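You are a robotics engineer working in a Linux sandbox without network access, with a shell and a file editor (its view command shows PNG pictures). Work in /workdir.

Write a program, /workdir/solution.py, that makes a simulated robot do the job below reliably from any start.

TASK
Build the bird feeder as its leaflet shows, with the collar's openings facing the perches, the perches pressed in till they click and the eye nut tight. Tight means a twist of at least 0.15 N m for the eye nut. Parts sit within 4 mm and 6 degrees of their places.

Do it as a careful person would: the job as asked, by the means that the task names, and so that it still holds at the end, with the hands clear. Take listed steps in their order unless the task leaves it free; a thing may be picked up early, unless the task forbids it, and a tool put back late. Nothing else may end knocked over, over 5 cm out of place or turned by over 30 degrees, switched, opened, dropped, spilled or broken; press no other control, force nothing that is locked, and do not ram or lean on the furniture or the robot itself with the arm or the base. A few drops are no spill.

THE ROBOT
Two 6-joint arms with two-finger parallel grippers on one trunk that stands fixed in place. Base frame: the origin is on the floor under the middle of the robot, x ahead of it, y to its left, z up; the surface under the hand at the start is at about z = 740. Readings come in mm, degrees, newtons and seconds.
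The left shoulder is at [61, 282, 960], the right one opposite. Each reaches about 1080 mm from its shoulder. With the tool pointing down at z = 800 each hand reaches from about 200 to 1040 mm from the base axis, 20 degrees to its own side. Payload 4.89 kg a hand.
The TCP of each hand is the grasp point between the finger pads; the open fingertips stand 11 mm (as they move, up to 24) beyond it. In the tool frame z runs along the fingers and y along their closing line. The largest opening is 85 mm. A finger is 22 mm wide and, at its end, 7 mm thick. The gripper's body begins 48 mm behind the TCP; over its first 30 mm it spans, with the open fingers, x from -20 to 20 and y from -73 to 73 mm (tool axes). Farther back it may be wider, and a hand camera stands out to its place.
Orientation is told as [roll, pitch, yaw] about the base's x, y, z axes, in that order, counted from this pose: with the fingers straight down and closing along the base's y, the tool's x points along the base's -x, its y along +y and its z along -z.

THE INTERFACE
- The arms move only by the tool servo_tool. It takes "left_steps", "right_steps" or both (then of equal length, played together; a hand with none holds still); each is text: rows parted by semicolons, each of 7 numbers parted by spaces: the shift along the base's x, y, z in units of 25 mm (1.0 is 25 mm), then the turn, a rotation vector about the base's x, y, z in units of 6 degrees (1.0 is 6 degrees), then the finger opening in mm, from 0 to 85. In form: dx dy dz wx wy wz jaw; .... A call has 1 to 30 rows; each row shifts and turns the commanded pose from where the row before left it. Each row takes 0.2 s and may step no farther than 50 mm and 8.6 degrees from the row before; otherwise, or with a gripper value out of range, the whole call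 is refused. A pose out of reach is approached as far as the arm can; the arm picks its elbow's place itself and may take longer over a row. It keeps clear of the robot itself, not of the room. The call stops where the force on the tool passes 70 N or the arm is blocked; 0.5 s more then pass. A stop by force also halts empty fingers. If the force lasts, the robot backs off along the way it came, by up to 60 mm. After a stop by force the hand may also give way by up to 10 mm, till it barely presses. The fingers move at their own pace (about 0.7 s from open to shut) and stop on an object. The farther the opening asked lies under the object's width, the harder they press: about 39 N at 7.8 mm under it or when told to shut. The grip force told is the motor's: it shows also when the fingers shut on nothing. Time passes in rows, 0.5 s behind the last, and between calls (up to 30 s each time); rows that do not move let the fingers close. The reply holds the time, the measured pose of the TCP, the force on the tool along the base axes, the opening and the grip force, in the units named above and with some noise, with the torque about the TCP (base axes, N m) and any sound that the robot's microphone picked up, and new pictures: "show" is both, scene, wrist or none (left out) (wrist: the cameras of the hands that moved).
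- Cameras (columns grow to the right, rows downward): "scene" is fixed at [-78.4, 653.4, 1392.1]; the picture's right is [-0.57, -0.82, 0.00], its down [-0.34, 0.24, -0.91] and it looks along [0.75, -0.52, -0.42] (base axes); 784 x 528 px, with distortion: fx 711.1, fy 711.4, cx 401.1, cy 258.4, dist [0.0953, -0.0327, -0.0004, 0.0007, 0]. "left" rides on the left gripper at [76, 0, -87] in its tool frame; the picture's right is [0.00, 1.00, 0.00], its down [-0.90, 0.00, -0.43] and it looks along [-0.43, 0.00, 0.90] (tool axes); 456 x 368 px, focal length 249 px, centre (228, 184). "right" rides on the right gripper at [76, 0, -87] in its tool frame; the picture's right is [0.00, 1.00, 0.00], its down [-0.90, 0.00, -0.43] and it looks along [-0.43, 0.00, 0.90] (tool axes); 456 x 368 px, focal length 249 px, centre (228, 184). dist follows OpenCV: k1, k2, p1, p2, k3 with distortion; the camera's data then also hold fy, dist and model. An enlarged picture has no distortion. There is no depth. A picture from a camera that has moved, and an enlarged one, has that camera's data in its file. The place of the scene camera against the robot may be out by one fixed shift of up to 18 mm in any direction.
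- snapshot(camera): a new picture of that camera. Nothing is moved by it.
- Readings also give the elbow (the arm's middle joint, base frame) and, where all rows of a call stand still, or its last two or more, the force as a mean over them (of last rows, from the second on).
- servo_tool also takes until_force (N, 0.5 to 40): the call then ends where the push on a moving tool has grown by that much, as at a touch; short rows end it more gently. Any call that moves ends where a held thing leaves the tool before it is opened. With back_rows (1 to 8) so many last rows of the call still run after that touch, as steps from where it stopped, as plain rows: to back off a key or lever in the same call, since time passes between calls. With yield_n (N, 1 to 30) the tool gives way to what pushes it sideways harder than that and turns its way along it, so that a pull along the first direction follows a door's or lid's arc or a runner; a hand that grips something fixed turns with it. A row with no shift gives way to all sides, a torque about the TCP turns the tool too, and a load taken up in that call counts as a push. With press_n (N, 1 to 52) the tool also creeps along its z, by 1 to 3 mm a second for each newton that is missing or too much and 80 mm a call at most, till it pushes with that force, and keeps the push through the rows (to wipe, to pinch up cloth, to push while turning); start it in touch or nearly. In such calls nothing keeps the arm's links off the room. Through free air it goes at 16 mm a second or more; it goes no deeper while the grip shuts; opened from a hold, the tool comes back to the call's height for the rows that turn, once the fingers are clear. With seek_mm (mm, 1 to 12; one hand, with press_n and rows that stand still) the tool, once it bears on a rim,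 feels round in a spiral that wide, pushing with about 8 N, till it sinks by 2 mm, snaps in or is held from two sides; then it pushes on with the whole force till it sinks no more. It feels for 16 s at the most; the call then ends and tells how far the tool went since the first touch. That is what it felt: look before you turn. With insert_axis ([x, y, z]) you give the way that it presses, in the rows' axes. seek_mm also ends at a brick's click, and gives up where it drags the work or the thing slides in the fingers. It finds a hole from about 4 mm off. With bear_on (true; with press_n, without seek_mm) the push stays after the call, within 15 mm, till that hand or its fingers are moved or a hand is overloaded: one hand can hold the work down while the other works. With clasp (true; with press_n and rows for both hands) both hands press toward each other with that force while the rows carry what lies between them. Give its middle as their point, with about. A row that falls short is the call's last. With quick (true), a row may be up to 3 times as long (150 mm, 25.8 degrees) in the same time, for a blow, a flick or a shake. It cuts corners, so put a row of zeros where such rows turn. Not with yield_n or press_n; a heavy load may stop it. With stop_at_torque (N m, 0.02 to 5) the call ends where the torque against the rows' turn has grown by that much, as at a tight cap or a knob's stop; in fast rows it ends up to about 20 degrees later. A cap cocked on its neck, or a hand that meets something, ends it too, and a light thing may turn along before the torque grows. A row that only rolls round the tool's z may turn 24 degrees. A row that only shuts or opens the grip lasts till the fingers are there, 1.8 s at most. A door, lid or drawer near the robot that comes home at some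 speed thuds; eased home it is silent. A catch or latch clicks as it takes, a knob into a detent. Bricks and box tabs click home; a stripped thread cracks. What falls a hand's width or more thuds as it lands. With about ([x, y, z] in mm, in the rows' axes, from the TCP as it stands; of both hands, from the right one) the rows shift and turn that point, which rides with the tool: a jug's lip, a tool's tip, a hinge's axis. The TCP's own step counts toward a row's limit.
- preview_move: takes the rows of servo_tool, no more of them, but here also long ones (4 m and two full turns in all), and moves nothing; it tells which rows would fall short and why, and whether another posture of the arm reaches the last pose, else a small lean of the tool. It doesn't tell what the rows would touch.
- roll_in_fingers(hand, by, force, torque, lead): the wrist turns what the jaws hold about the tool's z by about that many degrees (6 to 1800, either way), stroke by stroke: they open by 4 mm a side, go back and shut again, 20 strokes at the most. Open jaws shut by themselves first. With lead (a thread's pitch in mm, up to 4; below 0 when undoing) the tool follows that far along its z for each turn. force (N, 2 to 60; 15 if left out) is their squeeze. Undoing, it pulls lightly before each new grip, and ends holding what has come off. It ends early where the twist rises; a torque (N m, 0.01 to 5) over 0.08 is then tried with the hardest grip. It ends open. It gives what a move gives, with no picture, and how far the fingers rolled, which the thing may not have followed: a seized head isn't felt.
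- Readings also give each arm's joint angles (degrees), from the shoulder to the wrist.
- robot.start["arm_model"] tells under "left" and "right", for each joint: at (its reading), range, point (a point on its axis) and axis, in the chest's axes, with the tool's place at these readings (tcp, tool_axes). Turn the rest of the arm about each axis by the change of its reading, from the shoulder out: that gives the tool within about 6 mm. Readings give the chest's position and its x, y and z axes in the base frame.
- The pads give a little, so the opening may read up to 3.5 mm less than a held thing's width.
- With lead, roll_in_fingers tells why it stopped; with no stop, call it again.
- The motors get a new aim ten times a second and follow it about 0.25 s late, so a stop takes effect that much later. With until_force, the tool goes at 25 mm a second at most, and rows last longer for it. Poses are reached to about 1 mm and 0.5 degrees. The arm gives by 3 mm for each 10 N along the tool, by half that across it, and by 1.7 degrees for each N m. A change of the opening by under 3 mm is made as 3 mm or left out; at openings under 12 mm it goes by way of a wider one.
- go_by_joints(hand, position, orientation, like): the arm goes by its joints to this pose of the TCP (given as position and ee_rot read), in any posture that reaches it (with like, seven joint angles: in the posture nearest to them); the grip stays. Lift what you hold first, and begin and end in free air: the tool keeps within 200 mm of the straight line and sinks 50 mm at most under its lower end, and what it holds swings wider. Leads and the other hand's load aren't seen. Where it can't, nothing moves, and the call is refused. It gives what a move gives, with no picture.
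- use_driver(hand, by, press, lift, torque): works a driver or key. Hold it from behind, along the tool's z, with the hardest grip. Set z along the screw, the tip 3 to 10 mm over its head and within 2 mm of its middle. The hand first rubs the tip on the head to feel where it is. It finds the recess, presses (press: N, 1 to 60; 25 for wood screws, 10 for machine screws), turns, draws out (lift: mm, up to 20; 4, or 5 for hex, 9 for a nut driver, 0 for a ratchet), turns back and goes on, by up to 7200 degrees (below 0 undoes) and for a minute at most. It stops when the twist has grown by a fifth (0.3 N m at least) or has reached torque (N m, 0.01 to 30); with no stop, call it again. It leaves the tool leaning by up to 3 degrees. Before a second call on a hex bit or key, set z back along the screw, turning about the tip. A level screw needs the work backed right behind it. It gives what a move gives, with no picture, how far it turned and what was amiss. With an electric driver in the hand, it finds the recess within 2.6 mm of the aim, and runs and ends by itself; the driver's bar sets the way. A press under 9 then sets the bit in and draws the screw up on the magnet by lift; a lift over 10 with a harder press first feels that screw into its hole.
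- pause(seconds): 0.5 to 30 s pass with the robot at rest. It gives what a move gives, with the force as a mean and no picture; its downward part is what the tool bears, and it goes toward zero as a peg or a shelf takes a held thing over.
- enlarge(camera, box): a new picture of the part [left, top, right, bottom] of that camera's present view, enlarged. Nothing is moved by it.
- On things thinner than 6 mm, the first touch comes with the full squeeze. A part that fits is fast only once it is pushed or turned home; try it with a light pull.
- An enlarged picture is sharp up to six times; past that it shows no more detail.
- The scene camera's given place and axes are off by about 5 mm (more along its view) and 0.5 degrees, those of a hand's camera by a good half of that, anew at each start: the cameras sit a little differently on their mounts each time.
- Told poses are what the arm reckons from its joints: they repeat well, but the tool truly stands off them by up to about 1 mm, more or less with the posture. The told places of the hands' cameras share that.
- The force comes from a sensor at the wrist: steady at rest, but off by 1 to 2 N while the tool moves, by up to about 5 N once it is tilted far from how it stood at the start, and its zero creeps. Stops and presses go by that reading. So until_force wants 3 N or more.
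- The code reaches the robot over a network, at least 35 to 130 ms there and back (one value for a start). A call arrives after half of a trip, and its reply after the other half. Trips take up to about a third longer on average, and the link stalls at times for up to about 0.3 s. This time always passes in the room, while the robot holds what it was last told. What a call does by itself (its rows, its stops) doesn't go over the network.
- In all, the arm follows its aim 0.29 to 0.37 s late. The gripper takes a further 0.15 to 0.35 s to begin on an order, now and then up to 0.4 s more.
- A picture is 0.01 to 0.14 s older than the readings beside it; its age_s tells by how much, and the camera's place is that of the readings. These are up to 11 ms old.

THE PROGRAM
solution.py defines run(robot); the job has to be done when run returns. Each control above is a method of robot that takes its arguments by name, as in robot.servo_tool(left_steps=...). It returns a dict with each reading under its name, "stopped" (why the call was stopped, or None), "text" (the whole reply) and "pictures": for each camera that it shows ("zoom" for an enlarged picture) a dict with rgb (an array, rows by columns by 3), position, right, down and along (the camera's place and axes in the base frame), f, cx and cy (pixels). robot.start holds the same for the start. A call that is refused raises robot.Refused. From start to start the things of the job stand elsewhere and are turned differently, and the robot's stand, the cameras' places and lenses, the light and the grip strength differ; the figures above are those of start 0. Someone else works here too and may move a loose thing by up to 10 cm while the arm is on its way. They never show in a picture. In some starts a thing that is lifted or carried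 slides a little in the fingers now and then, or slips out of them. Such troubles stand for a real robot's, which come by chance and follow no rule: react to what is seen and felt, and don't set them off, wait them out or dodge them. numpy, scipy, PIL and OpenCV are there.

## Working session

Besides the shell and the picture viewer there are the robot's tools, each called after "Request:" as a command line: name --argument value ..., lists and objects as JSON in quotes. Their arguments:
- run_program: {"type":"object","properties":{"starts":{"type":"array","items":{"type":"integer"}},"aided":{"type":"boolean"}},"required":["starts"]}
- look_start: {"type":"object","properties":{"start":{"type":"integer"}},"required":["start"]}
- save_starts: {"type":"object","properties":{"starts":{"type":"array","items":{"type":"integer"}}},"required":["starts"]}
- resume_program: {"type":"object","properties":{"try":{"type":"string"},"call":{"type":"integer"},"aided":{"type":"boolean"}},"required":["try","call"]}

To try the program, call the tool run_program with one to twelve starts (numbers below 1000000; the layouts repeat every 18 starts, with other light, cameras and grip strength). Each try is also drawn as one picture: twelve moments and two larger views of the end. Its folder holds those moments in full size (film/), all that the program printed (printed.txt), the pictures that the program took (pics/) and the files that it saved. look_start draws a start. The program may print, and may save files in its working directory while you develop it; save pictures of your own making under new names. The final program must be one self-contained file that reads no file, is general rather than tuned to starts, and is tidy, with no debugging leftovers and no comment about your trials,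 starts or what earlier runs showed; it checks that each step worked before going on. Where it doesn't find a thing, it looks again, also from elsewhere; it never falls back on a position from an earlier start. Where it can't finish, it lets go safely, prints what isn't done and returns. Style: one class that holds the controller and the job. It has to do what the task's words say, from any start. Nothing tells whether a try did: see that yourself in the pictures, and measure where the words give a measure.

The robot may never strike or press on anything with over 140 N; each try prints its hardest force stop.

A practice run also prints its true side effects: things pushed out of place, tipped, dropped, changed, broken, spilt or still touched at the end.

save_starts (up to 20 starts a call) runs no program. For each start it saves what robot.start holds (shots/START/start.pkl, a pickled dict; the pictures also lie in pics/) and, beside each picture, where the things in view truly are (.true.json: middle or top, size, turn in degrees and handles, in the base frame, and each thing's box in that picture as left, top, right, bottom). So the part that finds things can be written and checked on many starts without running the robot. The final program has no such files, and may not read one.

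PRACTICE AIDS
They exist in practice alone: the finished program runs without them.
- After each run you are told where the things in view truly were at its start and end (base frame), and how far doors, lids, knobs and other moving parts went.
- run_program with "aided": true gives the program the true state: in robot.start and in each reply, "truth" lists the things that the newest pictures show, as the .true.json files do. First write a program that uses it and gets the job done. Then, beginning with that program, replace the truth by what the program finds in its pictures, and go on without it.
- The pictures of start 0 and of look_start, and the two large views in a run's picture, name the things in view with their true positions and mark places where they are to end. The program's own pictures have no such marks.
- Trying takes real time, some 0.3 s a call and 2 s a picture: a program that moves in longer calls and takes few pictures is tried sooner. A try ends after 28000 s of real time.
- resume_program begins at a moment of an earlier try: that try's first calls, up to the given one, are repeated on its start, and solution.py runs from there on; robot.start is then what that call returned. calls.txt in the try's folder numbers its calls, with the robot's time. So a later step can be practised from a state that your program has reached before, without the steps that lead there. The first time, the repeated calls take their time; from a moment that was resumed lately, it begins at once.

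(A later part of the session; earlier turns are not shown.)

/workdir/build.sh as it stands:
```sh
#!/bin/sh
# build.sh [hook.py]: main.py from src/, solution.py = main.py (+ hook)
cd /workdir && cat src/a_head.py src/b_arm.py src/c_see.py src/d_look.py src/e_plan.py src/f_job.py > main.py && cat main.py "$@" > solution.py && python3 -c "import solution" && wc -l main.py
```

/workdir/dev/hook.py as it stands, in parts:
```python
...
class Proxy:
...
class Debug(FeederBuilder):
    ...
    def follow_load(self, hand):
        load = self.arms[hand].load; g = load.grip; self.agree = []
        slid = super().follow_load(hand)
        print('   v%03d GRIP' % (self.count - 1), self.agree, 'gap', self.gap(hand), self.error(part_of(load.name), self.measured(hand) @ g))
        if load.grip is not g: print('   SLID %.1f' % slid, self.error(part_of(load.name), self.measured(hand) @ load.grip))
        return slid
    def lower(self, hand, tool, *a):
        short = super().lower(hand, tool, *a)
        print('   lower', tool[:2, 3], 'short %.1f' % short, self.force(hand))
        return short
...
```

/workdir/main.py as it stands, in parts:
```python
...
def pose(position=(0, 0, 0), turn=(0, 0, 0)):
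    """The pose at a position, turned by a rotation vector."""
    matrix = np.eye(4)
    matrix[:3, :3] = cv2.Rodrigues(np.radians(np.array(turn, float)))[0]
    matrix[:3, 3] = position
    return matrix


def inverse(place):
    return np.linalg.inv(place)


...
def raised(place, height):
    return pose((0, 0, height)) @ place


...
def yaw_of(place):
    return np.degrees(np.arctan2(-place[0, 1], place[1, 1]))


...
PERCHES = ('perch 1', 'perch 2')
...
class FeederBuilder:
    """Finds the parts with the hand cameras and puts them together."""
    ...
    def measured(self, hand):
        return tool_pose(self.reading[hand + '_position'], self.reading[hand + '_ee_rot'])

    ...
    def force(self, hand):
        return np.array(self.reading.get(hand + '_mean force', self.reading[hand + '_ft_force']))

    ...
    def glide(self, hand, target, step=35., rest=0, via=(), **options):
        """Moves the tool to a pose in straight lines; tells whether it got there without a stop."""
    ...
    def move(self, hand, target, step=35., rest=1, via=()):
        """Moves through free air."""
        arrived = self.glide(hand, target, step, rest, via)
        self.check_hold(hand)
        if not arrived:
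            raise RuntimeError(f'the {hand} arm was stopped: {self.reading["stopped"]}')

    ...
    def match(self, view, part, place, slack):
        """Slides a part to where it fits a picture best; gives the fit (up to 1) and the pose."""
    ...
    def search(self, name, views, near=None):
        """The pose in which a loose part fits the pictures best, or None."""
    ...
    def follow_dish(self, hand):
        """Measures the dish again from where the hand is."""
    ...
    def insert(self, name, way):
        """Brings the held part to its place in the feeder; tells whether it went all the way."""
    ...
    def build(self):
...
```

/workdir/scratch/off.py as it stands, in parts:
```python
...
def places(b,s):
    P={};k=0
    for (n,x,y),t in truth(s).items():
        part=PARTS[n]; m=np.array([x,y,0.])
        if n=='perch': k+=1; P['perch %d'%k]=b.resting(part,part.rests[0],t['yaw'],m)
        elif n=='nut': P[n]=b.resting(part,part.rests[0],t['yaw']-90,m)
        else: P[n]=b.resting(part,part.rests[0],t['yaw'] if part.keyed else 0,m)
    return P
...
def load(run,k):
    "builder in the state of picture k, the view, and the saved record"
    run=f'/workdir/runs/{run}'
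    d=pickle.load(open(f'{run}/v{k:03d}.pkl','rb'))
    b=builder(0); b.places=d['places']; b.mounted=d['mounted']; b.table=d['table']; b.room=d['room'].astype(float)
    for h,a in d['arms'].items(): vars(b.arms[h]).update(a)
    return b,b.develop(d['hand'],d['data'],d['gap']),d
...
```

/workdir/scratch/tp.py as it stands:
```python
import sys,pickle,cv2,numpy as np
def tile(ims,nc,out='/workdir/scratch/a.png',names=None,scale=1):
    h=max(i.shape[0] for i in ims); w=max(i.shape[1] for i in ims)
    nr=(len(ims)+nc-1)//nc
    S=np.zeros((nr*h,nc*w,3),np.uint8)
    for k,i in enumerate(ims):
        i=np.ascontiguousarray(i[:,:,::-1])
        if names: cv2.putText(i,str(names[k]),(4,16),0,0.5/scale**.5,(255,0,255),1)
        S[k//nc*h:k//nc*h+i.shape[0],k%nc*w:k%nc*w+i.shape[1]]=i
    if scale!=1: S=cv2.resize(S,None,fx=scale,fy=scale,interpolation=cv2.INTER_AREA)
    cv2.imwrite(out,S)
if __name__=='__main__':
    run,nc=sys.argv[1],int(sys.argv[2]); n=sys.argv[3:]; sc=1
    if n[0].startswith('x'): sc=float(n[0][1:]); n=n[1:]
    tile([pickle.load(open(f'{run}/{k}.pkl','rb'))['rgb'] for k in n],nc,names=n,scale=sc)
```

```bash
cd /workdir/scratch; cat show.py | head -40; python3 - <<'EOF'
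from off import *
import pickle
for run,ks in (('027_start125',(44,45,50,51,52,57,58,59,60,61,92,93,94,95)),('025_start203',())):
  for k in ks:
    d=pickle.load(open('/workdir/runs/%s/v%03d.pkl'%(run,k),'rb'))
    t=[t for t in d['truth'] if t['name']=='feeder dish']
    P=d['places']['dish']
    print(k,d['hand'],d['stack'][-3:],'est',P[:3,3].round(1),round(yaw_of(P),1),'true',[(x['centre'],x['yaw']) for x in t], [(x['centre'],x['yaw'],x['tilt']) for x in d['truth'] if x['name']=='perch'])
EOF
cd ..; awk '/TAKE perch 2/{f=1} f{print} /Fitted the perch 2/{exit}' runs/025_start203/printed.txt | cut -c1-170 | awk '!/lower/ || (n++%5==0)' | head -50
```

```text
from off import *
# show.py RUN k:name ...   draws the truth-free state of the program on its pictures
run=sys.argv[1]; ims=[]; N=[]
for a in sys.argv[2:]:
    k,_,n=a.partition(':'); b,v,d=load(run,int(k)); th=b.things(); arm=b.arms[v.hand]
    if arm.load: th[arm.load.name]=v.tool@arm.load.grip
    ims.append(draw(b,v,d['data']['rgb'],{m:T for m,T in th.items() if n and m.startswith(n)},1) if n!='raw' else d['data']['rgb']); N.append(a+' '+d['stack'][-2 if len(d['stack'])>1 else -1])
tile(ims,min(4,len(ims)),names=N,scale=.9 if len(ims)>3 else 1)
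44 right ['inspect', 'inspect', 'close_up'] est [ 812.1 -186.8  740.3] 78.2 true [([811.0, -187.0, 829.0], -102.0)] [([798.0, -243.0, 769.0], -86.0, 0), ([850.0, 55.0, 764.0], 0.0, 0)]
45 right ['inspect', 'follow_dish', 'close_up'] est [ 812.1 -186.8  740.3] 78.2 true [([811.0, -187.0, 829.0], -102.0)] [([798.0, -243.0, 769.0], -86.0, 0), ([850.0, 55.0, 764.0], 0.0, 0)]
50 right ['inspect', 'follow_dish', 'close_up'] est [ 811.9 -185.9  740.5] 78.0 true [([811.0, -186.0, 829.0], -103.0)] [([798.0, -242.0, 769.0], -102.0, 0), ([850.0, 55.0, 764.0], 0.0, 0)]
51 right ['inspect', 'inspect', 'close_up'] est [ 811.7 -186.   740.1] 77.7 true [([811.0, -186.0, 829.0], -103.0)] [([798.0, -242.0, 769.0], -102.0, 0), ([850.0, 55.0, 764.0], 0.0, 0)]
52 left ['measure', 'find', 'spot'] est [ 811.7 -186.   740.1] 77.3 true [([811.0, -186.0, 829.0], -103.0)] [([798.0, -242.0, 768.0], -102.0, 0), ([850.0, 55.0, 764.0], 0.0, 0)]
57 left ['insert', 'follow_load', 'follow_load'] est [ 811.7 -186.   740.1] 77.3 true [([811.0, -186.0, 829.0], -103.0)] [([798.0, -242.0, 768.0], -102.0, 0), ([823.0, -129.0, 815.0], 82.0, 1)]
58 left ['insert', 'follow_dish', 'close_up'] est [ 811.7 -186.   740.1] 77.3 true [([811.0, -186.0, 829.0], -103.0)] [([798.0, -242.0, 768.0], -102.0, 0), ([823.0, -129.0, 815.0], 82.0, 1)]
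59 right ['measure', 'follow_dish', 'close_up'] est [ 810.5 -186.7  739.8] 77.3 true [([806.0, -184.0, 829.0], -100.0)] [([796.0, -241.0, 768.0], -99.0, 0), ([799.0, 149.0, 758.0], 1.0, 0)]
60 right ['inspect', 'follow_dish', 'close_up'] est [ 807.3 -184.2  740.4] 77.3 true [([806.0, -184.0, 829.0], -100.0)] [([796.0, -241.0, 768.0], -99.0, 0), ([799.0, 149.0, 758.0], 1.0, 0)]
61 right ['inspect', 'inspect', 'close_up'] est [ 807.1 -184.2  740.3] 77.3 true [([806.0, -184.0, 829.0], -100.0)] [([796.0, -241.0, 768.0], -99.0, 0), ([799.0, 149.0, 758.0], 1.0, 0)]
92 right ['insert', 'follow_load', 'follow_load'] est [ 807.3 -184.2  740.5] 76.9 true [([806.0, -184.0, 829.0], -100.0)] [([796.0, -241.0, 768.0], -99.0, 0), ([819.0, -127.0, 814.0], -96.0, 1)]
93 right ['insert', 'follow_dish', 'close_up'] est [ 807.3 -184.2  740.5] 76.9 true [([806.0, -184.0, 829.0], -100.0)] [([796.0, -241.0, 768.0], -99.0, 0), ([819.0, -127.0, 814.0], -96.0, 1)]
94 right ['inspect', 'follow_dish', 'close_up'] est [ 807.2 -184.1  739.9] 76.9 true [([806.0, -185.0, 829.0], -100.0)] [([796.0, -242.0, 768.0], -99.0, 0), ([817.0, -128.0, 769.0], -97.0, 0)]
95 right ['inspect', 'inspect', 'close_up'] est [ 807.8 -184.8  740.4] 76.9 true [([806.0, -185.0, 829.0], -100.0)] [([796.0, -242.0, 768.0], -99.0, 0), ([817.0, -128.0, 769.0], -97.0, 0)]
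TAKE perch 2 left cost 3.9 [ -0.  -38.  -82.4] goal [ 855.1 -145.9  750.8] call 159 t 284.4
   v055 take/take fit 0.80 moved [ 0.1 -0.6 -0.7] perch at [926.1 204.8 762.9] yaw 7.6 tilt 0.1
   v056 GRIP [0.96] gap 14.0 perch at [926.9 205.3 780.8] yaw 7.6 tilt 0.0
   v057 GRIP [0.9] gap 14.0 perch at [ 855.8 -145.6  811.8] yaw 90.3 tilt 0.3
   lower [ 844.5 -146. ] short 7.1 [ 1.7  1.6 -0.6]
   lower [ 845.2 -144.8] short 7.5 [ 1.5  1.5 -1.1]
   lower [ 846.6 -147.2] short 8.0 [1.3 1.2 0.1]
   lower [ 843.1 -143.6] short 7.4 [ 2.4  0.5 -0.6]
   lower [ 848.  -147.2] short 8.5 [ 1.7  1.3 -0.5]
   lower [ 841.7 -143.6] short 8.5 [ 1.6  1.3 -0.1]
   lower [ 839.6 -147.2] short 8.1 [ 2.4  1.2 -0.2]
Trouble: the perch 2 does not go in.
   at call 263 picture 59 ['mount', 'insert', 'feel_in']
   MEASURED right dish at [853.6 -88.1 829.1] yaw -90.1 tilt 0.0
   v061 measure/fit_resting fit 0.99 moved [ 1.2 -0.3 -6.3] perch at [889.3 272.2 757.7] yaw 7.8 tilt 0.0
   v062 measure/fit_resting fit 0.96 moved [ 0.1  0.  -6.8] perch at [889.4 272.2 757.2] yaw 7.9 tilt 0.0
   MEASURED left perch at [889.4 272.2 757.2] yaw 7.9 tilt 0.0
TAKE perch 2 left cost 5.0 [  0.  -30.  -82.1] goal [925.9 205.4 746. ] call 284 t 485.4
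   v063 take/take fit 0.95 moved [-0.  -1.  -0.7] perch at [889.4 271.2 756.5] yaw 7.9 tilt 0.2
   v064 GRIP [0.97] gap 14.0 perch at [889.4 272.3 775.4] yaw 7.9 tilt 0.0
   v066 measure/fit_resting fit 0.85 moved [ 3.3  0.1 -3.8] perch at [929.2 206.7 760.2] yaw 90.0 tilt 0.0
   v067 measure/fit_resting fit 0.94 moved [-2.   0.1 -1.3] perch at [927.3 206.7 762.7] yaw 90.0 tilt 0.0
   MEASURED left perch at [927.3 206.7 762.7] yaw 90.0 tilt 0.0
TAKE perch 2 left cost 2.7 [ -0. -38.  -0.] goal [ 853.5 -146.1  751.1] call 303 t 516.5
   v068 take/take fit 0.79 moved [ 0.7 -0.4  0.1] perch at [928.  206.4 762.9] yaw 90.0 tilt 0.1
   v069 GRIP [0.97] gap 14.0 perch at [927.3 206.3 780.6] yaw 90.0 tilt 0.0
   v070 GRIP [0.87] gap 14.0 perch at [ 853.3 -145.7  811.4] yaw 90.0 tilt 0.0
   v075 inspect agree [0.98, 0.98, 0.98, 0.97]
   INSPECT left [58.1  0.   9.9] rel yaw -0.1 perch at [ 855.4 -144.7  768.2] yaw 90.1 tilt 0.9
   HEARD snap call 337
   CLICK at [-0.2, 9.5]
Fitted the perch 2.
```

```bash
cd /workdir; for f in runs/01[5-9]*/printed.txt runs/02*/printed.txt; do awk -v F=$(basename $(dirname $f)) '/^TAKE/{t=$0; d=0} /DROPPED/{d=1} /slipped out/{ if(!d) print F, t}' $f; done | sed -E 's/call.*//; s/  +/ /g' | cut -c1-120; echo; cat runs/01[5-9]*/printed.txt runs/02*/printed.txt | grep "^TAKE" | awk '{print $2}' | sort | uniq -c
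```

```text
018_start5 TAKE nut right cost 2.1 [ 0. 0. 61.9] goal [855.7 -93.4 914.2] 
018_start5 TAKE nut right cost 2.5 [ 0. 0. 42.5] goal [855.7 -93.4 914.2] 
019_start1 TAKE roof right cost 1.2 [ 0. -20. 0.] goal [ 837.7 -226.8 870.9] 
019_start1 TAKE nut right cost 1.1 [0. 0. 1.9] goal [ 837.7 -226.9 914.1] 
019_start8 TAKE nut right cost 4.8 [ -0. -36. 18.5] goal [ 680. -150. 740.] 
020_start20 TAKE nut right cost 4.8 [ 0. 44. -81.] goal [ 760. -250. 740.] 
020_start20 TAKE nut right cost 1.8 [ 0. 0. 46.1] goal [850.2 -89.8 913.8] 
020_start22 TAKE top right cost 1.6 [ -0. -25. 30.] goal [ 860.4 -119.8 866.1] 
020_start26 TAKE dish right cost 0.5 [ 0. -30. 15.] goal [810. -20. 740.] 
021_start32 TAKE dish left cost 0.5 [ -0. -30. -15.] goal [850. 90. 740.] 
021_start33 TAKE dish right cost 0.5 [ 0. -30. 0.] goal [ 830. -210. 740.] 
021_start33 TAKE dish right cost 0.5 [ 0. -30. 0.] goal [ 830. -210. 740.] 
021_start33 TAKE dish right cost 0.5 [ 0. -30. 0.] goal [ 830. -210. 740.] 
021_start33 TAKE dish right cost 0.5 [ 0. -30. 0.] goal [ 830. -210. 740.] 
021_start33 TAKE dish right cost 0.5 [ 0. -30. 0.] goal [ 830. -210. 740.] 
021_start37 TAKE dish right cost 0.5 [ 0. -30. 0.] goal [ 830. -220. 744.4] 
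021_start37 TAKE dish right cost 0.5 [ 0. -30. 0.] goal [ 830. -220. 744.4] 
021_start37 TAKE dish right cost 0.5 [ 0. -30. 0.] goal [ 830. -220. 744.4] 
021_start37 TAKE dish right cost 0.5 [ 0. -30. 0.] goal [ 830. -220. 744.4] 
021_start37 TAKE dish right cost 0.5 [ 0. -30. 0.] goal [ 830. -220. 744.4] 
021_start41 TAKE cone left cost 1.6 [ 0. 0. -16.3] goal [753. 80. 759.7] 
022_start101 TAKE perch 1 left cost 3.1 [ -0. -30. -74.8] goal [ 805.5 -189.6 751.1] 
022_start104 TAKE cone left cost 2.4 [ 0. -38. -30.] goal [851.4 90.9 747. ] 
022_start104 TAKE cone left cost 2.4 [ 0. -38. -30.] goal [850.8 91. 746.1] 
022_start106 TAKE tube right cost 1.9 [ 0. -38. 15.] goal [851.4 -89.8 773.6] 
022_start108 TAKE top left cost 1.6 [ 0. -25. -15.] goal [811.2 9.6 866.1] 
022_start110 TAKE roof right cost 1.2 [ 0. -20. -0.] goal [851.2 -90.8 870.8] 
022_start110 TAKE nut right cost 4.9 [ -0. 44. -85.8] goal [ 760. -250. 740.] 
023_start56 TAKE collar left cost 2.7 [ 0. -43. 15.] goal [851. -90.5 746.2] 
023_start56 TAKE perch 1 right cost 3.8 [ 0. -44. 0.4] goal [816.2 -43.9 751.2] 
023_start56 TAKE perch 1 left cost 3.7 [ 0. 50. 7.3] goal [816.4 -44. 751.2] 
023_start56 TAKE perch 2 right cost 2.2 [ 0. -38. 30.8] goal [ 884.4 -136.4 751.1] 
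023_start57 TAKE cone right cost 3.1 [ 0. -38. -0.] goal [ 810.5 -159.1 746.2] 
023_start57 TAKE cone left cost 3.5 [ 0. -36. -23.1] goal [722.8 40. 759.6] 
023_start57 TAKE cone left cost 3.9 [ 0. -36. -11.5] goal [672.4 33.3 759.6] 
023_start57 TAKE collar left cost 3.1 [ 0. -38. -60.] goal [ 810.5 -159.1 746.2] 
023_start58 TAKE tube right cost 3.4 [ 0. 0. 156.7] goal [800. 60. 765.] 
023_start58 TAKE tube left cost 3.9 [-23.2 32.9 -19.9] goal [750. 60. 740.] 
023_start62 TAKE tube right cost 3.0 [ -0. -44. 30.] goal [ 770. -210. 765.] 
023_start63 TAKE dish right cost 0.6 [ 0. -30. 15.] goal [ 860. -120. 740.] 
023_start63 TAKE cone right cost 2.4 [ 0. -36. 21.9] goal [742.8 80. 759.6] 
023_start63 TAKE cone right cost 2.8 [ -0. -20. -4.3] goal [ 732.8 -140. 759.6] 
023_start63 TAKE collar left cost 6.5 [ -0. 50. -179.9] goal [720. 60. 740.] 
023_start63 TAKE perch 2 right cost 3.0 [ 0. -30. 75.8] goal [ 859.6 -174.9 751. ] 
023_start63 TAKE tube right cost 3.2 [ -0. -44. 30.] goal [ 763.3 -175. 765. ] 
023_start63 TAKE tube right cost 7.0 [ 0. 50. -12.4] goal [ 720. -150. 740.] 
023_start63 TAKE tube left cost 6.0 [-0. 50. 14.9] goal [720. 50. 740.] 
023_start64 TAKE tube right cost 3.8 [ 0. 0. 165.8] goal [ 810. -230. 765.] 
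023_start64 TAKE tube right cost 1.7 [ 0. -44. -15.] goal [ 760. -230. 740.] 
023_start65 TAKE cone right cost 2.7 [ 0. -38. 15.] goal [ 859.5 -119.3 746.2] 
024_start71 TAKE top right cost 1.9 [ 0. -25. 30.] goal [ 812.6 -196.7 866.1] 
024_start71 TAKE roof right cost 1.2 [ 0. -20. -0.] goal [ 812.6 -196.9 871.1] 
024_start71 TAKE nut left cost 4.7 [ 0. 44. 13.7] goal [730. -60. 740.] 
024_start72 TAKE collar left cost 10.6 [ 0. -20. 30.] goal [723. 110. 787.8] 
024_start73 TAKE perch 2 right cost 11.4 [ 0. -20. -112.] goal [ 717. -140. 756.3] 
024_start73 TAKE roof right cost 1.2 [ 0. -20. -0.] goal [ 841.4 -229.8 871. ] 
024_start73 TAKE nut right cost 1.1 [0. 0. 1.] goal [ 842.1 -228.2 914. ] 
024_start74 TAKE collar left cost 9.3 [ 0. -44. -0.] goal [757.3 90. 768.9] 
025_start206 TAKE cone left cost 2.6 [ 0. -38. -0.] goal [832.3 -51.3 746. ] 
025_start206 TAKE nut right cost 7.2 [ 0. -36. 20.4] goal [750. 110. 740.] 
025_start209 TAKE cone left cost 2.7 [ 0. -38. -15.] goal [ 859.5 -119.5 746.1] 
026_start113 TAKE top left cost 2.1 [ 0. -25. -30.] goal [855.4 -89.9 865.9] 
026_start113 TAKE top left cost 2.1 [ 0. -25. -30.] goal [855.4 -89.9 865.9] 
026_start113 TAKE nut right cost 1.8 [ 0. 0. 28.7] goal [854.7 -90.4 914. ] 
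026_start115 TAKE tube right cost 1.8 [ 0. -38. 15.] goal [ 880.5 -168.7 774.1] 
026_start116 TAKE nut right cost 14.1 [ 0. -44. 2.7] goal [770.6 110. 756.5] 
026_start118 TAKE collar right cost 2.9 [ -0. -43. 60.] goal [824.8 -85.3 746.1] 
026_start118 TAKE collar right cost 2.0 [ 0. -43. 15.] goal [825.9 -84.4 746.2] 
026_start118 TAKE top left cost 1.9 [ 0. -25. -30.] goal [825.8 -83. 866.2] 
026_start118 TAKE top left cost 8.5 [ 0. -44. -0.] goal [696.8 91.8 769. ] 
026_start119 TAKE cone right cost 2.7 [ 0. -38. 15.] goal [ 840.2 -170.3 746.2] 
026_start119 TAKE cone right cost 2.8 [ 0. -38. 15.] goal [ 840.3 -170.3 746.3] 
026_start119 TAKE nut right cost 4.0 [ 0. -36. -5.] goal [ 750. -330. 740.] 
026_start121 TAKE nut right cost 15.9 [ 0. -44. 14.2] goal [ 800. -290. 740.] 
027_start125 TAKE perch 2 left cost 3.4 [ 0. -30. -89.9] goal [ 824.5 -129.4 751.2] 
027_start126 TAKE cone left cost 3.0 [ 0. -38. -30.] goal [810.6 8.8 746.5] 
027_start126 TAKE nut left cost 13.0 [ 0. -20. -27.5] goal [739.8 136.9 759.7] 

    190 collar
    194 cone
    714 dish
    222 nut
    357 perch
    101 roof
    256 top
    248 tube
```

```bash
cd /workdir/scratch; python3 show.py 027_start126 127:nut 128:nut 128:raw; ls ../runs/027_start126/film
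```

```text
00_0s.png
01_43s.png
02_73s.png
03_177s.png
04_247s.png
05_309s.png
06_386s.png
07_479s.png
08_592s.png
09_823s.png
10_1017s.png
11_1221s.png
```

View /workdir/scratch/a.png

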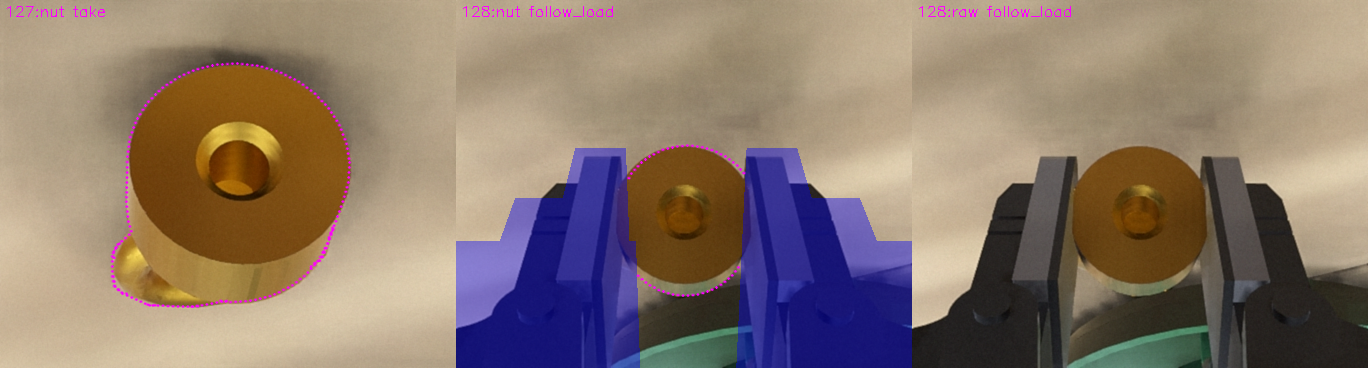

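View /workdir/runs/027_start126/film/09_823s.png

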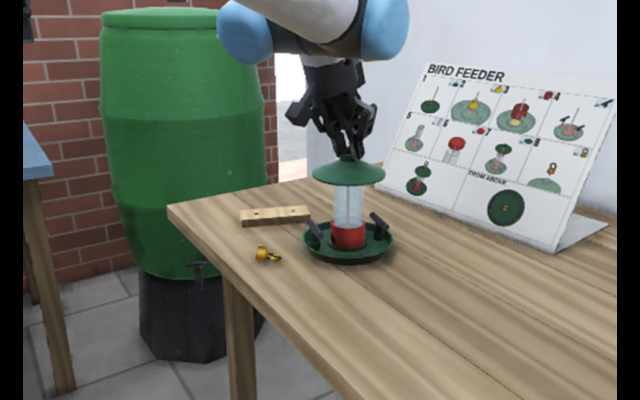

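```bash
cd /workdir/scratch; cat > t_fly.py <<'EOF'
import re,glob,pickle,sys,numpy as np
sys.path.insert(0,'/workdir')
import main
sys.modules['solution']=main
for f in sorted(glob.glob('/workdir/runs/0[12]*/printed.txt')):
    L=open(f).read().split('\n'); take=None; dropped=False
    for i,l in enumerate(L):
        if l.startswith('TAKE'): take=l; dropped=False; ti=i
        if 'DROPPED' in l: dropped=True
        m=re.match(r'Trouble: the (.*) slipped out',l)
        if m and not dropped and m[1]!='dish':
            n=m[1]; k=re.search(r'picture (\d+)',L[i+1])
            if not k: continue
            try: d=pickle.load(open(f.replace('printed.txt','v%03d.pkl'%int(k[1])),'rb'))
            except Exception as e: print(f,e); continue
            p=d['places'].get(n)
            row=[re.search(r'row (\d+)',x) for x in L[i-3:i] if 'STOPPED' in x]
            land=None
            for x in L[i+1:i+60]:
                mm=re.search(r'MEASURED \w+ %s at \[(.*?)\] yaw \S+ tilt (\S+)'%n.split()[0],x)
                if mm: land=np.array(mm[1].split(),float),mm[2]; break
            g=[x for x in L[ti:i] if 'GRIP' in x]
            gt=re.search(r'gap (\S+) .*? tilt (\S+)',g[0]) if g else None
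            print(f.split('/')[3],n,'lean',re.search(r'\[(.*?)\]',take)[1].split()[1],gt and gt.groups(),'at',p[:2,3].round() if p is not None else None,'flew',land and (int(np.linalg.norm(land[0][:2]-p[:2,3])),land[1]), re.findall(r"'(\w+)'",L[i+1])[-4:-2], row and row[0] and row[0][1])
EOF
python3 t_fly.py | sort -k2,2 -s | cut -c1-170
```

```text
/workdir/runs/019_start8/printed.txt [Errno 2] No such file or directory: '/workdir/runs/019_start8/v091.pkl'
023_start56 collar lean -43. ('58.1', '0.2') at [688.  23.] flew None ['travel', 'travel'] 8
023_start57 collar lean -38. ('57.6', '0.2') at [ 810. -160.] flew (18, '0.2') ['travel', 'travel'] 9
023_start63 collar lean 50. ('56.8', '92.8') at [739.  60.] flew (12, '80.4') ['travel', 'travel'] 3
024_start72 collar lean -20. ('58.0', '171.5') at [864. 109.] flew (15, '179.6') ['travel', 'travel'] 5
024_start74 collar lean -44. ('55.4', '176.9') at [757.  90.] flew (73, '174.9') ['set_down', 'lower'] []
026_start118 collar lean -43. ('57.7', '0.2') at [ 731. -222.] flew (113, '163.2') ['travel', 'travel'] 9
026_start118 collar lean -43. ('58.1', '0.1') at [ 784. -176.] flew (84, '179.8') ['travel', 'travel'] 3
021_start41 cone lean 0. None at [747.   4.] flew (6, '0.1') ['travel', 'travel'] 3
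022_start104 cone lean -38. ('16.9', '0.0') at [708. -23.] flew (7, '0.0') ['insert', 'travel'] 4
022_start104 cone lean -38. ('16.9', '0.1') at [701. -21.] flew (187, '0.0') ['insert', 'travel'] 9
023_start57 cone lean -38. ('17.6', '0.1') at [825.  60.] flew (38, '112.4') ['travel', 'travel'] 8
023_start57 cone lean -36. ('16.8', '111.7') at [759.  50.] flew (37, '113.0') ['travel', 'travel'] 3
023_start57 cone lean -36. ('16.8', '112.1') at [671.  33.] flew None ['set_down', 'lower'] []
023_start63 cone lean -36. None at [730.  71.] flew (9, '112.1') ['fetch', 'lift'] 5
023_start63 cone lean -20. ('16.7', '111.6') at [734. -39.] flew (62, '0.0') ['travel', 'travel'] 5
023_start65 cone lean -38. ('16.4', '0.1') at [ 859. -119.] flew None ['feel_in', 'lower'] []
025_start206 cone lean -38. ('17.9', '0.0') at [833. -51.] flew (18, '12.3') ['insert', 'travel'] 9
025_start209 cone lean -38. ('18.0', '0.0') at [ 858. -118.] flew None ['insert', 'travel'] 17
026_start119 cone lean -38. ('17.0', '0.0') at [783. 171.] flew (35, '112.1') ['travel', 'travel'] 4
026_start119 cone lean -38. ('18.1', '0.1') at [ 841. -170.] flew None ['feel_in', 'lower'] []
027_start126 cone lean -38. ('17.6', '0.1') at [973.  -2.] flew (8, '0.1') ['insert', 'travel'] 8
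019_start1 nut lean 0. ('4.8', '0.2') at [660. -17.] flew None ['insert', 'travel'] 4
020_start20 nut lean 44. None at [ 708. -203.] flew (18, '109.5') ['fetch', 'lift'] 5
020_start20 nut lean 0. ('4.8', '0.1') at [ 756. -247.] flew (2, '0.1') ['insert', 'travel'] 5
022_start110 nut lean 44. ('24.3', '108.0') at [ 712. -200.] flew (50, '108.8') ['set_down', 'travel'] 7
024_start71 nut lean 44. None at [671.  14.] flew (10, '109.8') ['fetch', 'lift'] 5
024_start73 nut lean 0. ('5.0', '2.3') at [ 750. -442.] flew (1, '0.1') ['travel', 'travel'] 3
025_start206 nut lean -36. ('24.6', '106.9') at [1013.  -65.] flew (59, '105.9') ['set_down', 'travel'] 5
026_start113 nut lean 0. ('4.8', '0.1') at [ 822. -166.] flew (54, '100.1') ['travel', 'travel'] 7
026_start116 nut lean -44. None at [1088. -126.] flew (17, '105.2') ['fetch', 'lift'] 5
026_start119 nut lean -36. None at [739.  29.] flew (11, '106.2') ['fetch', 'lift'] 5
026_start121 nut lean -44. ('22.0', '110.4') at [ 874. -218.] flew (77, '91.1') ['travel', 'travel'] 4
027_start126 nut lean -20. ('24.4', '109.1') at [659.  44.] flew None ['set_down', 'travel'] 3
022_start101 perch 1 lean -30. ('14.0', '0.0') at [848.  75.] flew (208, '108.9') ['insert', 'travel'] 7
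023_start56 perch 1 lean -44. ('59.8', '89.3') at [698. 150.] flew (73, '90.8') ['travel', 'travel'] 5
023_start56 perch 1 lean 50. ('59.8', '91.2') at [817. -45.] flew (66, '90.7') ['insert', 'feel_in'] 4
023_start56 perch 2 lean -38. ('14.0', '0.0') at [ 885. -136.] flew (26, '112.4') ['travel', 'travel'] 8
023_start63 perch 2 lean -30. ('14.1', '0.0') at [ 860. -174.] flew (13, '164.8') ['travel', 'travel'] 8
024_start73 perch 2 lean -20. ('60.1', '164.9') at [ 793. -183.] flew (152, '88.7') ['travel', 'travel'] 8
027_start125 perch 2 lean -30. ('14.0', '0.0') at [798. 142.] flew (6, '1.3') ['set_down', 'feel_in'] []
019_start1 roof lean -20. ('26.8', '0.0') at [ 796. -481.] flew (4, '0.0') ['insert', 'travel'] 4
022_start110 roof lean -20. ('26.7', '0.1') at [ 834. -385.] flew (3, '0.0') ['insert', 'travel'] 4
024_start71 roof lean -20. ('26.9', '0.0') at [ 816. -424.] flew (1, '0.2') ['travel', 'travel'] 4
024_start73 roof lean -20. None at [ 795. -481.] flew (2, '0.1') ['fetch', 'lift'] 5
020_start22 top lean -25. None at [693. 160.] flew (5, '0.1') ['fetch', 'lift'] 5
022_start108 top lean -25. None at [915. 158.] flew (6, '0.0') ['fetch', 'lift'] 5
024_start71 top lean -25. None at [879. -39.] flew (4, '0.1') ['fetch', 'lift'] 5
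026_start113 top lean -25. ('58.1', '0.0') at [913.  -7.] flew (132, '0.1') ['travel', 'travel'] 5
026_start113 top lean -25. ('58.1', '0.0') at [874.  58.] flew (26, '0.1') ['travel', 'travel'] 5
026_start118 top lean -25. ('56.9', '0.0') at [942.  54.] flew (99, '179.7') ['travel', 'travel'] 7
026_start118 top lean -44. ('57.3', '179.9') at [692.  92.] flew (49, '179.7') ['travel', 'travel'] 11
022_start106 tube lean -38. ('50.0', '0.1') at [ 896. -247.] flew (68, '89.8') ['insert', 'travel'] 8
023_start58 tube lean 0. ('50.1', '90.2') at [792.  96.] flew (71, '90.5') ['travel', 'travel'] 17
023_start58 tube lean 32.9 ('49.6', '75.7') at [685.  61.] flew (107, '90.0') ['travel', 'travel'] 3
023_start62 tube lean -44. ('49.9', '179.9') at [ 772. -210.] flew None ['travel', 'travel'] []
023_start63 tube lean -44. ('49.9', '179.9') at [ 775. -159.] flew (61, '89.6') ['travel', 'travel'] 11
023_start63 tube lean 50. ('48.8', '89.6') at [ 719. -150.] flew (87, '89.5') ['travel', 'travel'] []
023_start63 tube lean 50. ('48.4', '90.0') at [668.  55.] flew (61, '90.4') ['travel', 'travel'] 4
023_start64 tube lean 0. ('49.2', '89.8') at [ 713. -213.] flew (59, '89.5') ['travel', 'travel'] 3
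023_start64 tube lean -44. ('50.0', '90.1') at [ 761. -229.] flew (33, '179.9') ['travel', 'travel'] 14
026_start115 tube lean -38. ('49.2', '0.1') at [ 753. -145.] flew (85, '90.0') ['travel', 'travel'] 5
```

```bash
cd /workdir; grep -h "CLICK at" runs/02*/printed.txt | sed -E 's/.*\[(.*), (.*)\]/\1 \2/' | awk '{print ($1>$2)?$1:$2}' | sort -n | awk '{a[NR]=$1} END{print NR, a[1],a[2],a[3],a[5],a[int(NR/4)],a[int(NR/2)],a[int(NR*.9)],a[NR]}'
cat > dev/peg.py <<'EOF'

# ======== test: how a perch's peg goes in from small offsets (development only)
class Peg(Debug):
    def feel_in(self, hand, goal, height):
        arm = self.arms[hand]
        if arm.load.name not in PERCHES or height < 10 or goal[2, 3] < self.table + 9: return super().feel_in(hand, goal, height)
        seat = inverse(self.places['dish']) @ goal
        dice = np.random.default_rng(1)
        for k in range(14):
            off = np.r_[dice.uniform(-2, 2, 2), 0]
            goal = self.places['dish'] @ seat; grip = arm.load.grip
            tool = pose(goal[:3, 3] + off, (0, 0, yaw_of(goal))) @ inverse(grip)
            self.move(hand, raised(tool, height), 10)
            s1 = FeederBuilder.lower(self, hand, tool); s2 = f = None
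            if s1 > 1.5:
                self.glide(hand, raised(tool, -1), 1.5, 1, until_force=12)
                f = self.force(hand)
                arm.aim[:3, 3] = self.measured(hand)[:3, 3]
                s2 = round(arm.aim[2, 3] - tool[2, 3], 1)
            print('PEG', arm.load.name, off[:2], 'soft %.1f' % s1, 'firm', s2, f if f is not None else '')
            self.move(hand, raised(arm.aim, 45), 6)
            if k % 3 == 2: self.follow_dish(hand)
        self.follow_load(hand); self.follow_dish(hand)
        return super().feel_in(hand, self.places['dish'] @ seat, height)
    def mount(self, name):
        if name == 'tube': raise KeyboardInterrupt
        return super().mount(name)
def run(robot):
    try: Peg(Proxy(robot)).build()
    except KeyboardInterrupt: pass
    print(' ' * 2600 + '.')
EOF
./build.sh dev/hook.py dev/peg.py
```

```text
150 8.2 8.3 9.0 9.2 13.0 17.4 23.0 26.2
1862 main.py
```

Request:
run_program --starts '[125,203,124,127]' --aided true

```text
start 125: the program ran to its end; ended at 617 s after 344 calls; force stops 0; side effects: none; picture: runs/028_start125/film.png
truly, at the start (base frame, mm): feeder dish middle [811.0, -187.0, 829.0], turned -102.0 degrees; seed cone middle [986.0, 35.0, 754.0], turned 84.0 degrees; port collar middle [869.0, 160.0, 760.0], turned -76.0 degrees; seed tube middle [994.0, -119.0, 790.0], turned 19.0 degrees; tube top middle [879.0, -39.0, 747.0], turned 124.0 degrees; rain roof middle [817.0, -422.0, 758.0], turned -64.0 degrees; perch middle [780.0, 55.0, 764.0], turned 0.0 degrees; perch middle [850.0, 55.0, 764.0], turned 0.0 degrees; eye nut middle [692.0, 18.0, 749.0], turned 102.0 degrees; perch block middle [815.0, 55.0, 748.0], turned -90.0 degrees
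truly, at the end (base frame, mm): feeder dish middle [807.0, -195.0, 829.0], turned -101.0 degrees; seed cone middle [807.0, -195.0, 760.0], turned 85.0 degrees; port collar middle [807.0, -195.0, 766.0], turned -101.0 degrees; seed tube middle [994.0, -119.0, 790.0], turned 19.0 degrees; tube top middle [879.0, -39.0, 747.0], turned 124.0 degrees; rain roof middle [817.0, -422.0, 758.0], turned -64.0 degrees; perch middle [818.0, -138.0, 768.0], turned 78.0 degrees; perch middle [796.0, -252.0, 768.0], turned -101.0 degrees; eye nut middle [692.0, 18.0, 749.0], turned 102.0 degrees; perch block middle [815.0, 55.0, 748.0], turned -90.0 degrees; leaflet middle [1169.0, -198.0, 873.0], turned -93.0 degrees
                                                                                                                                                                                                                                                                                                                                                                                                                                                                                                                                                                                                                                                                                                                                                                                                                                                                                                                                                                                                                                                                                                                                                                                                                                                                                                                                                                                                                                                                                                                                                                                                                                                                                                                                                   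                                                                                                                                                                                                                                                                                                                                                                                                                                                                                                                                                                                                                                                                                                                                                                                                                                               .

start 203: the program ran to its end; ended at 602 s after 318 calls; force stops 0; side effects: none; picture: runs/028_start203/film.png
truly, at the start (base frame, mm): feeder dish middle [855.0, -90.0, 829.0], turned -90.0 degrees; seed cone middle [697.0, 37.0, 754.0], turned -18.0 degrees; port collar middle [884.0, 96.0, 760.0], turned 22.0 degrees; seed tube middle [989.0, -202.0, 790.0], turned -135.0 degrees; tube top middle [979.0, 88.0, 747.0], turned -77.0 degrees; rain roof middle [887.0, -343.0, 758.0], turned 43.0 degrees; perch middle [857.0, 195.0, 764.0], turned 8.0 degrees; perch middle [926.0, 204.0, 764.0], turned 8.0 degrees; eye nut middle [769.0, -251.0, 749.0], turned 15.0 degrees
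truly, at the end (base frame, mm): feeder dish middle [856.0, -77.0, 829.0], turned -89.0 degrees; seed cone middle [856.0, -76.0, 760.0], turned -17.0 degrees; port collar middle [855.0, -77.0, 766.0], turned 90.0 degrees; seed tube middle [989.0, -202.0, 790.0], turned -135.0 degrees; tube top middle [979.0, 88.0, 747.0], turned -77.0 degrees; rain roof middle [887.0, -343.0, 758.0], turned 43.0 degrees; perch middle [855.0, -19.0, 768.0], turned 91.0 degrees; perch middle [856.0, -135.0, 768.0], turned 92.0 degrees; eye nut middle [769.0, -251.0, 749.0], turned 15.0 degrees; leaflet middle [1186.0, -30.0, 873.0], turned -85.0 degrees; perch block middle [892.0, 199.0, 748.0], turned -82.0 degrees
                                                                                                                                                                                                                                                                                                                                                                                                                                                                                                                                                                                                                                                                                                                                                                                                                                                                                                                                                                                                                                                                                                                                                                                                                                                                                                                                                                                                                                                                                                                                                                                                                                                                                                                                                          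                                                                                                                                                                                                                                                                                                                                                                                                                                                                                                                                                                                                                                                                                                                                                                                                                                        .

start 124: the program ran to its end; ended at 592 s after 317 calls; force stops 0; side effects: none; picture: runs/028_start124/film.png
truly, at the start (base frame, mm): feeder dish middle [865.0, -91.0, 829.0], turned 158.0 degrees; seed cone middle [994.0, 63.0, 754.0], turned -169.0 degrees; port collar middle [689.0, -5.0, 760.0], turned 83.0 degrees; seed tube middle [897.0, -247.0, 790.0], turned -77.0 degrees; tube top middle [712.0, 90.0, 747.0], turned -106.0 degrees; rain roof middle [867.0, -389.0, 758.0], turned -86.0 degrees; perch middle [825.0, 184.0, 764.0], turned -18.0 degrees; perch middle [892.0, 163.0, 764.0], turned -18.0 degrees; eye nut middle [872.0, 85.0, 749.0], turned -173.0 degrees; perch block middle [859.0, 173.0, 748.0], turned -108.0 degrees
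truly, at the end (base frame, mm): feeder dish middle [848.0, -89.0, 829.0], turned -176.0 degrees; seed cone middle [849.0, -89.0, 760.0], turned -171.0 degrees; port collar middle [848.0, -90.0, 766.0], turned 4.0 degrees; seed tube middle [897.0, -247.0, 790.0], turned -77.0 degrees; tube top middle [712.0, 90.0, 747.0], turned -106.0 degrees; rain roof middle [867.0, -389.0, 758.0], turned -86.0 degrees; perch middle [790.0, -93.0, 768.0], turned 4.0 degrees; perch middle [905.0, -85.0, 768.0], turned 4.0 degrees; eye nut middle [872.0, 85.0, 749.0], turned -173.0 degrees; leaflet middle [1193.0, -63.0, 873.0], turned -90.0 degrees; perch block middle [858.0, 173.0, 748.0], turned -108.0 degrees
                                                                                                                                                                                                                                                                                                                                                                                                                                                                                                                                                                                                                                                                                                                                                                                                                                                                                                                                                                                                                                                                                                                                                                                                                                                                                                                                                                                                                                                                                                                                                                                                                                                                                                                                                          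                                                                                                                                                                                                                                                                                                                                                                                                                                                                                                                                                                                                                                                                                                                                                                                                                                        .

start 127: the program ran to its end; ended at 598 s after 320 calls; force stops 0; side effects: none; picture: runs/028_start127/film.png
truly, at the start (base frame, mm): feeder dish middle [836.0, -224.0, 829.0], turned -104.0 degrees; seed cone middle [688.0, -207.0, 754.0], turned 86.0 degrees; port collar middle [730.0, -67.0, 760.0], turned 135.0 degrees; seed tube middle [978.0, -291.0, 790.0], turned -159.0 degrees; tube top middle [752.0, 92.0, 747.0], turned -49.0 degrees; rain roof middle [796.0, -480.0, 758.0], turned 153.0 degrees; perch middle [872.0, -28.0, 764.0], turned 14.0 degrees; perch middle [940.0, -10.0, 764.0], turned 14.0 degrees; eye nut middle [664.0, 27.0, 749.0], turned -18.0 degrees
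truly, at the end (base frame, mm): feeder dish middle [833.0, -224.0, 829.0], turned -101.0 degrees; seed cone middle [833.0, -224.0, 760.0], turned 89.0 degrees; port collar middle [833.0, -224.0, 766.0], turned 77.0 degrees; seed tube middle [978.0, -291.0, 790.0], turned -159.0 degrees; tube top middle [752.0, 92.0, 747.0], turned -49.0 degrees; rain roof middle [796.0, -480.0, 758.0], turned 153.0 degrees; perch middle [845.0, -167.0, 768.0], turned 80.0 degrees; perch middle [822.0, -281.0, 768.0], turned 78.0 degrees; eye nut middle [664.0, 27.0, 749.0], turned -18.0 degrees; perch block middle [906.0, -19.0, 748.0], turned -76.0 degrees; leaflet middle [1167.0, -245.0, 873.0], turned -89.0 degrees
                                                                                                                                                                                                                                                                                                                                                                                                                                                                                                                                                                                                                                                                                                                                                                                                                                                                                                                                                                                                                                                                                                                                                                                                                                                                                                                                                                                                                                                                                                                                                                                                                                                                                                                                                     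                                                                                                                                                                                                                                                                                                                                                                                                                                                                                                                                                                                                                                                                                                                                                                                                                                             .
```

```bash
cd /workdir; for d in runs/028*; do echo == $d; grep -E "PEG|Trouble|CLICK|lower" $d/printed.txt | sed -E 's/PEG perch //; s/  +/ /g' | awk '/soft -|soft 0|soft 1\.[0-5]/{ok++; next} {print} END{print "soft ok", ok}'; done
```

```text
== runs/028_start124
 lower [845.2 -92.3] short 0.3 [ 2.1 0.7 -1.9]
 lower [841.9 -86.6] short -0.5 [ 0.1 -0.7 0.6]
 lower [844.3 -88.9] short 0.9 [ 4.8 1.6 -2.2]
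1 [0. 1.8] soft 7.7 firm 7.5 [-0.3 -0.8 2.1]
1 [-1.4 1.8] soft 8.7 firm 8.8 [-0.7 -0.3 2.6]
1 [-1.2 -1. ] soft 6.7 firm -0.1 [-0.7 -0.5 3.3]
1 [ 1. -0.9] soft 7.8 firm 7.0 [-0.9 -0.3 1.5]
1 [-0.1 1.9] soft 7.4 firm 7.8 [-1.2 -0.6 2.2]
1 [1.8 0.9] soft 5.7 firm -0.3 [-0.8 -0.6 1.6]
1 [ 0.2 -0.9] soft 8.3 firm 8.3 [-0.3 -0.5 2.5]
 lower [ 790.9 -103. ] short -0.5 [-1.2 -0.6 2.4]
 lower [789.5 -87.7] short 1.5 [-1.1 -0.6 1.7]
 CLICK at [13.0, -0.2]
2 [ 1.3 -0.4] soft 6.4 firm -0.9 [-1.4 -0.3 0.8]
2 [ 0.2 -1.9] soft 6.7 firm -0.7 [-1.1 0.3 0.7]
2 [1. 0.2] soft 7.6 firm 7.3 [-1. -1.1 1.7]
2 [-0.7 1.2] soft 7.1 firm 7.0 [-1.4 -0.9 1.6]
2 [-0.8 -0.2] soft 6.7 firm 6.6 [-1.4 -2.9 13. ]
2 [-1.5 -0.4] soft 4.5 firm -1.0 [-1.7 0.1 0. ]
2 [ 1. -0.9] soft 6.2 firm -0.8 [-1.7 -0.4 0.8]
2 [-0.1 1.9] soft 6.5 firm 6.4 [-0.1 -3. 12.2]
2 [1.8 0.9] soft 6.5 firm 6.3 [-4. -0.2 11.1]
 lower [904.5 -73. ] short -1.4 [-1.4 -0.6 4.1]
 lower [905.6 -90.6] short 0.1 [-0.9 -0.7 2.8]
 CLICK at [0.0, 18.0]
soft ok 12
== runs/028_start125
 lower [ 803. -182.9] short -1.1 [ 0.6 -4.4 -0.6]
 lower [ 806.8 -184.6] short 2.6 [ 0.4 -4.5 -1.8]
 lower [ 805.7 -183.6] short -0.7 [ 0.5 -4.7 1.1]
1 [-1.4 1.8] soft 6.3 firm 0.3 [ 0.3 -3.5 1.1]
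1 [-0.8 -0.3] soft 8.9 firm 8.0 [ 0.1 -2.8 -1.1]
1 [ 0.2 -1.9] soft 8.5 firm 8.3 [ 1. -2.9 -0.6]
1 [-0.7 1.2] soft 7.8 firm 0.5 [ 0.9 -3.8 1.5]
1 [-0.8 -0.2] soft 7.7 firm 0.5 [ 0. -3. 1.]
1 [-1.5 -0.4] soft 6.2 firm 0.5 [ 0.9 -3.5 1.1]
1 [-1.2 -1. ] soft 9.3 firm 9.1 [ 0.5 -3.2 -0.2]
1 [ 1. -0.9] soft 5.9 firm 0.2 [ 0. -3. 0.3]
1 [-0.1 1.9] soft 8.9 firm 8.8 [ 0.2 -3.4 -0.5]
1 [ 0.2 -0.9] soft 9.2 firm 9.2 [-0.1 -3.2 0.8]
 lower [ 811. -129.7] short 6.5 [ 1. -3.3 0. ]
 lower [ 809.6 -129.5] short 6.6 [ 0.7 -3.6 -0.6]
 lower [ 812.4 -130. ] short 5.1 [ 0.9 -3.1 -0.8]
 lower [ 810.6 -128.4] short 5.5 [ 1.2 -4. -1. ]
 lower [ 810.1 -130.8] short 6.5 [ 0.8 -3.3 -0.1]
 lower [ 811.9 -128.7] short 5.2 [ 0.4 -4.2 -0.8]
 lower [ 811.5 -131. ] short -2.0 [ 0.4 -3.4 1.3]
 lower [ 809. -130.8] short -0.7 [ 0.3 -3.7 -0.6]
 lower [ 812.1 -132.7] short 2.2 [ 1.7 1. -2.1]
 CLICK at [-0.2, 7.4]
2 [0. 1.8] soft 5.0 firm -1.2 [ 1.6 0.8 -2.7]
2 [-0.8 -0.3] soft 3.7 firm -1.5 [ 1.2 2.1 -3.3]
2 [ 1.3 -0.4] soft 5.2 firm -1.3 [ 0.5 1.1 -2.9]
2 [ 0.2 -1.9] soft 3.5 firm -0.6 [ 1.1 0.9 -3.1]
2 [1. 0.2] soft 5.4 firm 5.4 [ 1.5 0.3 -2. ]
2 [-0.8 -0.2] soft 3.7 firm -0.9 [ 1.5 0.9 -2.8]
2 [-0.1 1.9] soft 5.8 firm 5.7 [ 1.8 0.3 -1.9]
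2 [1.8 0.9] soft 5.5 firm 5.4 [ 1. 1.1 -2.5]
 lower [ 788.7 -250.3] short -2.5 [1.2 0.8 0.3]
 lower [ 790.9 -250.4] short 1.7 [ 1.8 1.3 -1.9]
 CLICK at [-1.0, 11.1]
soft ok 10
== runs/028_start127
 lower [ 827.3 -223. ] short -1.2 [-0.5 -0.1 1.4]
 lower [ 830.8 -221.5] short -0.6 [-0.2 -0.5 1.2]
 lower [ 831. -223.8] short -0.6 [-0.8 -0.5 0.8]
1 [-1.4 1.8] soft 7.3 firm 6.9 [ 0.4 -1.4 11. ]
1 [-0.8 -0.3] soft 6.1 firm 6.0 [ 1.4 2. 10.2]
1 [ 0.2 -1.9] soft 5.9 firm 5.9 [ 0.8 2.2 10.9]
1 [-0.7 1.2] soft 5.5 firm -1.0 [ 0.5 -1. -0.5]
1 [-1.2 -1. ] soft 6.9 firm 6.8 [ 1. -0.6 1.1]
1 [-0.1 1.9] soft 5.8 firm 5.6 [ 1.8 -3.5 10.4]
1 [ 0.2 -0.9] soft 4.8 firm -1.1 [ 0.9 -0.9 -0.6]
 lower [ 834.3 -164.8] short -2.0 [ 0.7 -1.2 1.9]
 lower [ 837.5 -165.6] short -0.0 [-0.5 -0.4 2.2]
 CLICK at [0.7, 12.9]
2 [-0.8 -0.3] soft 6.8 firm 6.4 [ 1.5 -0.7 0.9]
2 [ 1.3 -0.4] soft 7.8 firm 7.6 [ 1. -1.2 1.3]
2 [ 0.2 -1.9] soft 7.1 firm 6.9 [2.2 0. 0.2]
2 [-1.2 -1. ] soft 6.0 firm -0.4 [ 1.1 -0.6 -0.7]
2 [ 1. -0.9] soft 6.1 firm -0.6 [ 2.1 -1.6 -0.2]
2 [-0.1 1.9] soft 7.4 firm 7.3 [ 1.4 -1.2 9.7]
2 [1.8 0.9] soft 6.3 firm -1.1 [ 1.5 -1.3 0. ]
2 [ 0.2 -0.9] soft 6.6 firm 6.6 [ 2.7 -0.2 0.7]
 lower [ 811.4 -279.7] short -1.4 [ 0.5 -1. 1.1]
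 lower [ 814.7 -280.4] short 1.5 [ 0. -0.2 1.9]
 CLICK at [0.4, 17.6]
soft ok 13
== runs/028_start203
 lower [845.6 -85.6] short -0.9 [ 1.5 0.9 -0.4]
 lower [852.8 -94.4] short -0.9 [ 2.2 0.2 -0.8]
1 [0. 1.8] soft 7.7 firm 7.6 [1.1 1. 0.5]
1 [-1.4 1.8] soft 6.4 firm 6.4 [ 0.4 -0.4 10.4]
1 [-0.8 -0.3] soft 5.5 firm -0.5 [ 1.3 1.4 -0.2]
1 [ 1.3 -0.4] soft 6.5 firm 6.3 [ 0.6 0.9 -0.4]
1 [ 0.2 -1.9] soft 6.6 firm -0.7 [ 1.2 1.3 -0.7]
1 [1. 0.2] soft 6.6 firm 5.7 [ 1. 1.3 -1.4]
1 [-0.7 1.2] soft 4.7 firm -0.2 [ 0.9 0.2 -0.4]
1 [-0.8 -0.2] soft 6.5 firm 6.0 [ 1.6 1.6 -0.1]
1 [-1.5 -0.4] soft 6.3 firm 6.2 [ 2.2 3.1 11. ]
1 [ 1. -0.9] soft 7.1 firm 6.3 [ 1.2 1.1 -0.6]
1 [-0.1 1.9] soft 7.6 firm 7.7 [ 1.1 1. -0.4]
1 [1.8 0.9] soft 7.4 firm 7.2 [1.7 1.3 0.5]
 lower [848.8 -24.9] short 5.3 [ 1.3 0.5 -1.3]
 lower [847.4 -24.9] short -1.2 [1.3 1.2 0.2]
 lower [848.5 -24.1] short 1.4 [1.1 0. 0.7]
 CLICK at [-0.1, 12.5]
2 [0. 1.8] soft 6.7 firm 6.4 [ 0. -1.1 9.7]
2 [ 1.3 -0.4] soft 6.6 firm 6.5 [-0.2 2.9 10.3]
2 [ 0.2 -1.9] soft 7.3 firm -1.3 [ 1.2 1.3 -1.1]
2 [1. 0.2] soft 5.0 firm -0.6 [ 1.6 0.6 -0.4]
2 [-0.7 1.2] soft 6.7 firm 6.2 [ 2.1 -0.9 10.7]
2 [ 1. -0.9] soft 6.5 firm 6.1 [-0.1 2.6 9.3]
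2 [-0.1 1.9] soft 6.5 firm 6.4 [ 0.1 -1. 9.4]
2 [1.8 0.9] soft 6.4 firm -1.2 [ 1.1 0.1 -0.8]
2 [ 0.2 -0.9] soft 7.4 firm 7.3 [ 2.1 0.8 -0.4]
 lower [ 844.1 -133.8] short 6.2 [ 2.2 0.9 -0.1]
 lower [ 842.7 -133.8] short 7.2 [1.7 0.5 0.2]
 lower [ 845.5 -133.8] short -1.7 [1.5 0.7 1.9]
 lower [ 849.5 -133. ] short 1.5 [ 1.4 0.1 -0.1]
 CLICK at [0.0, 9.5]
soft ok 7
```

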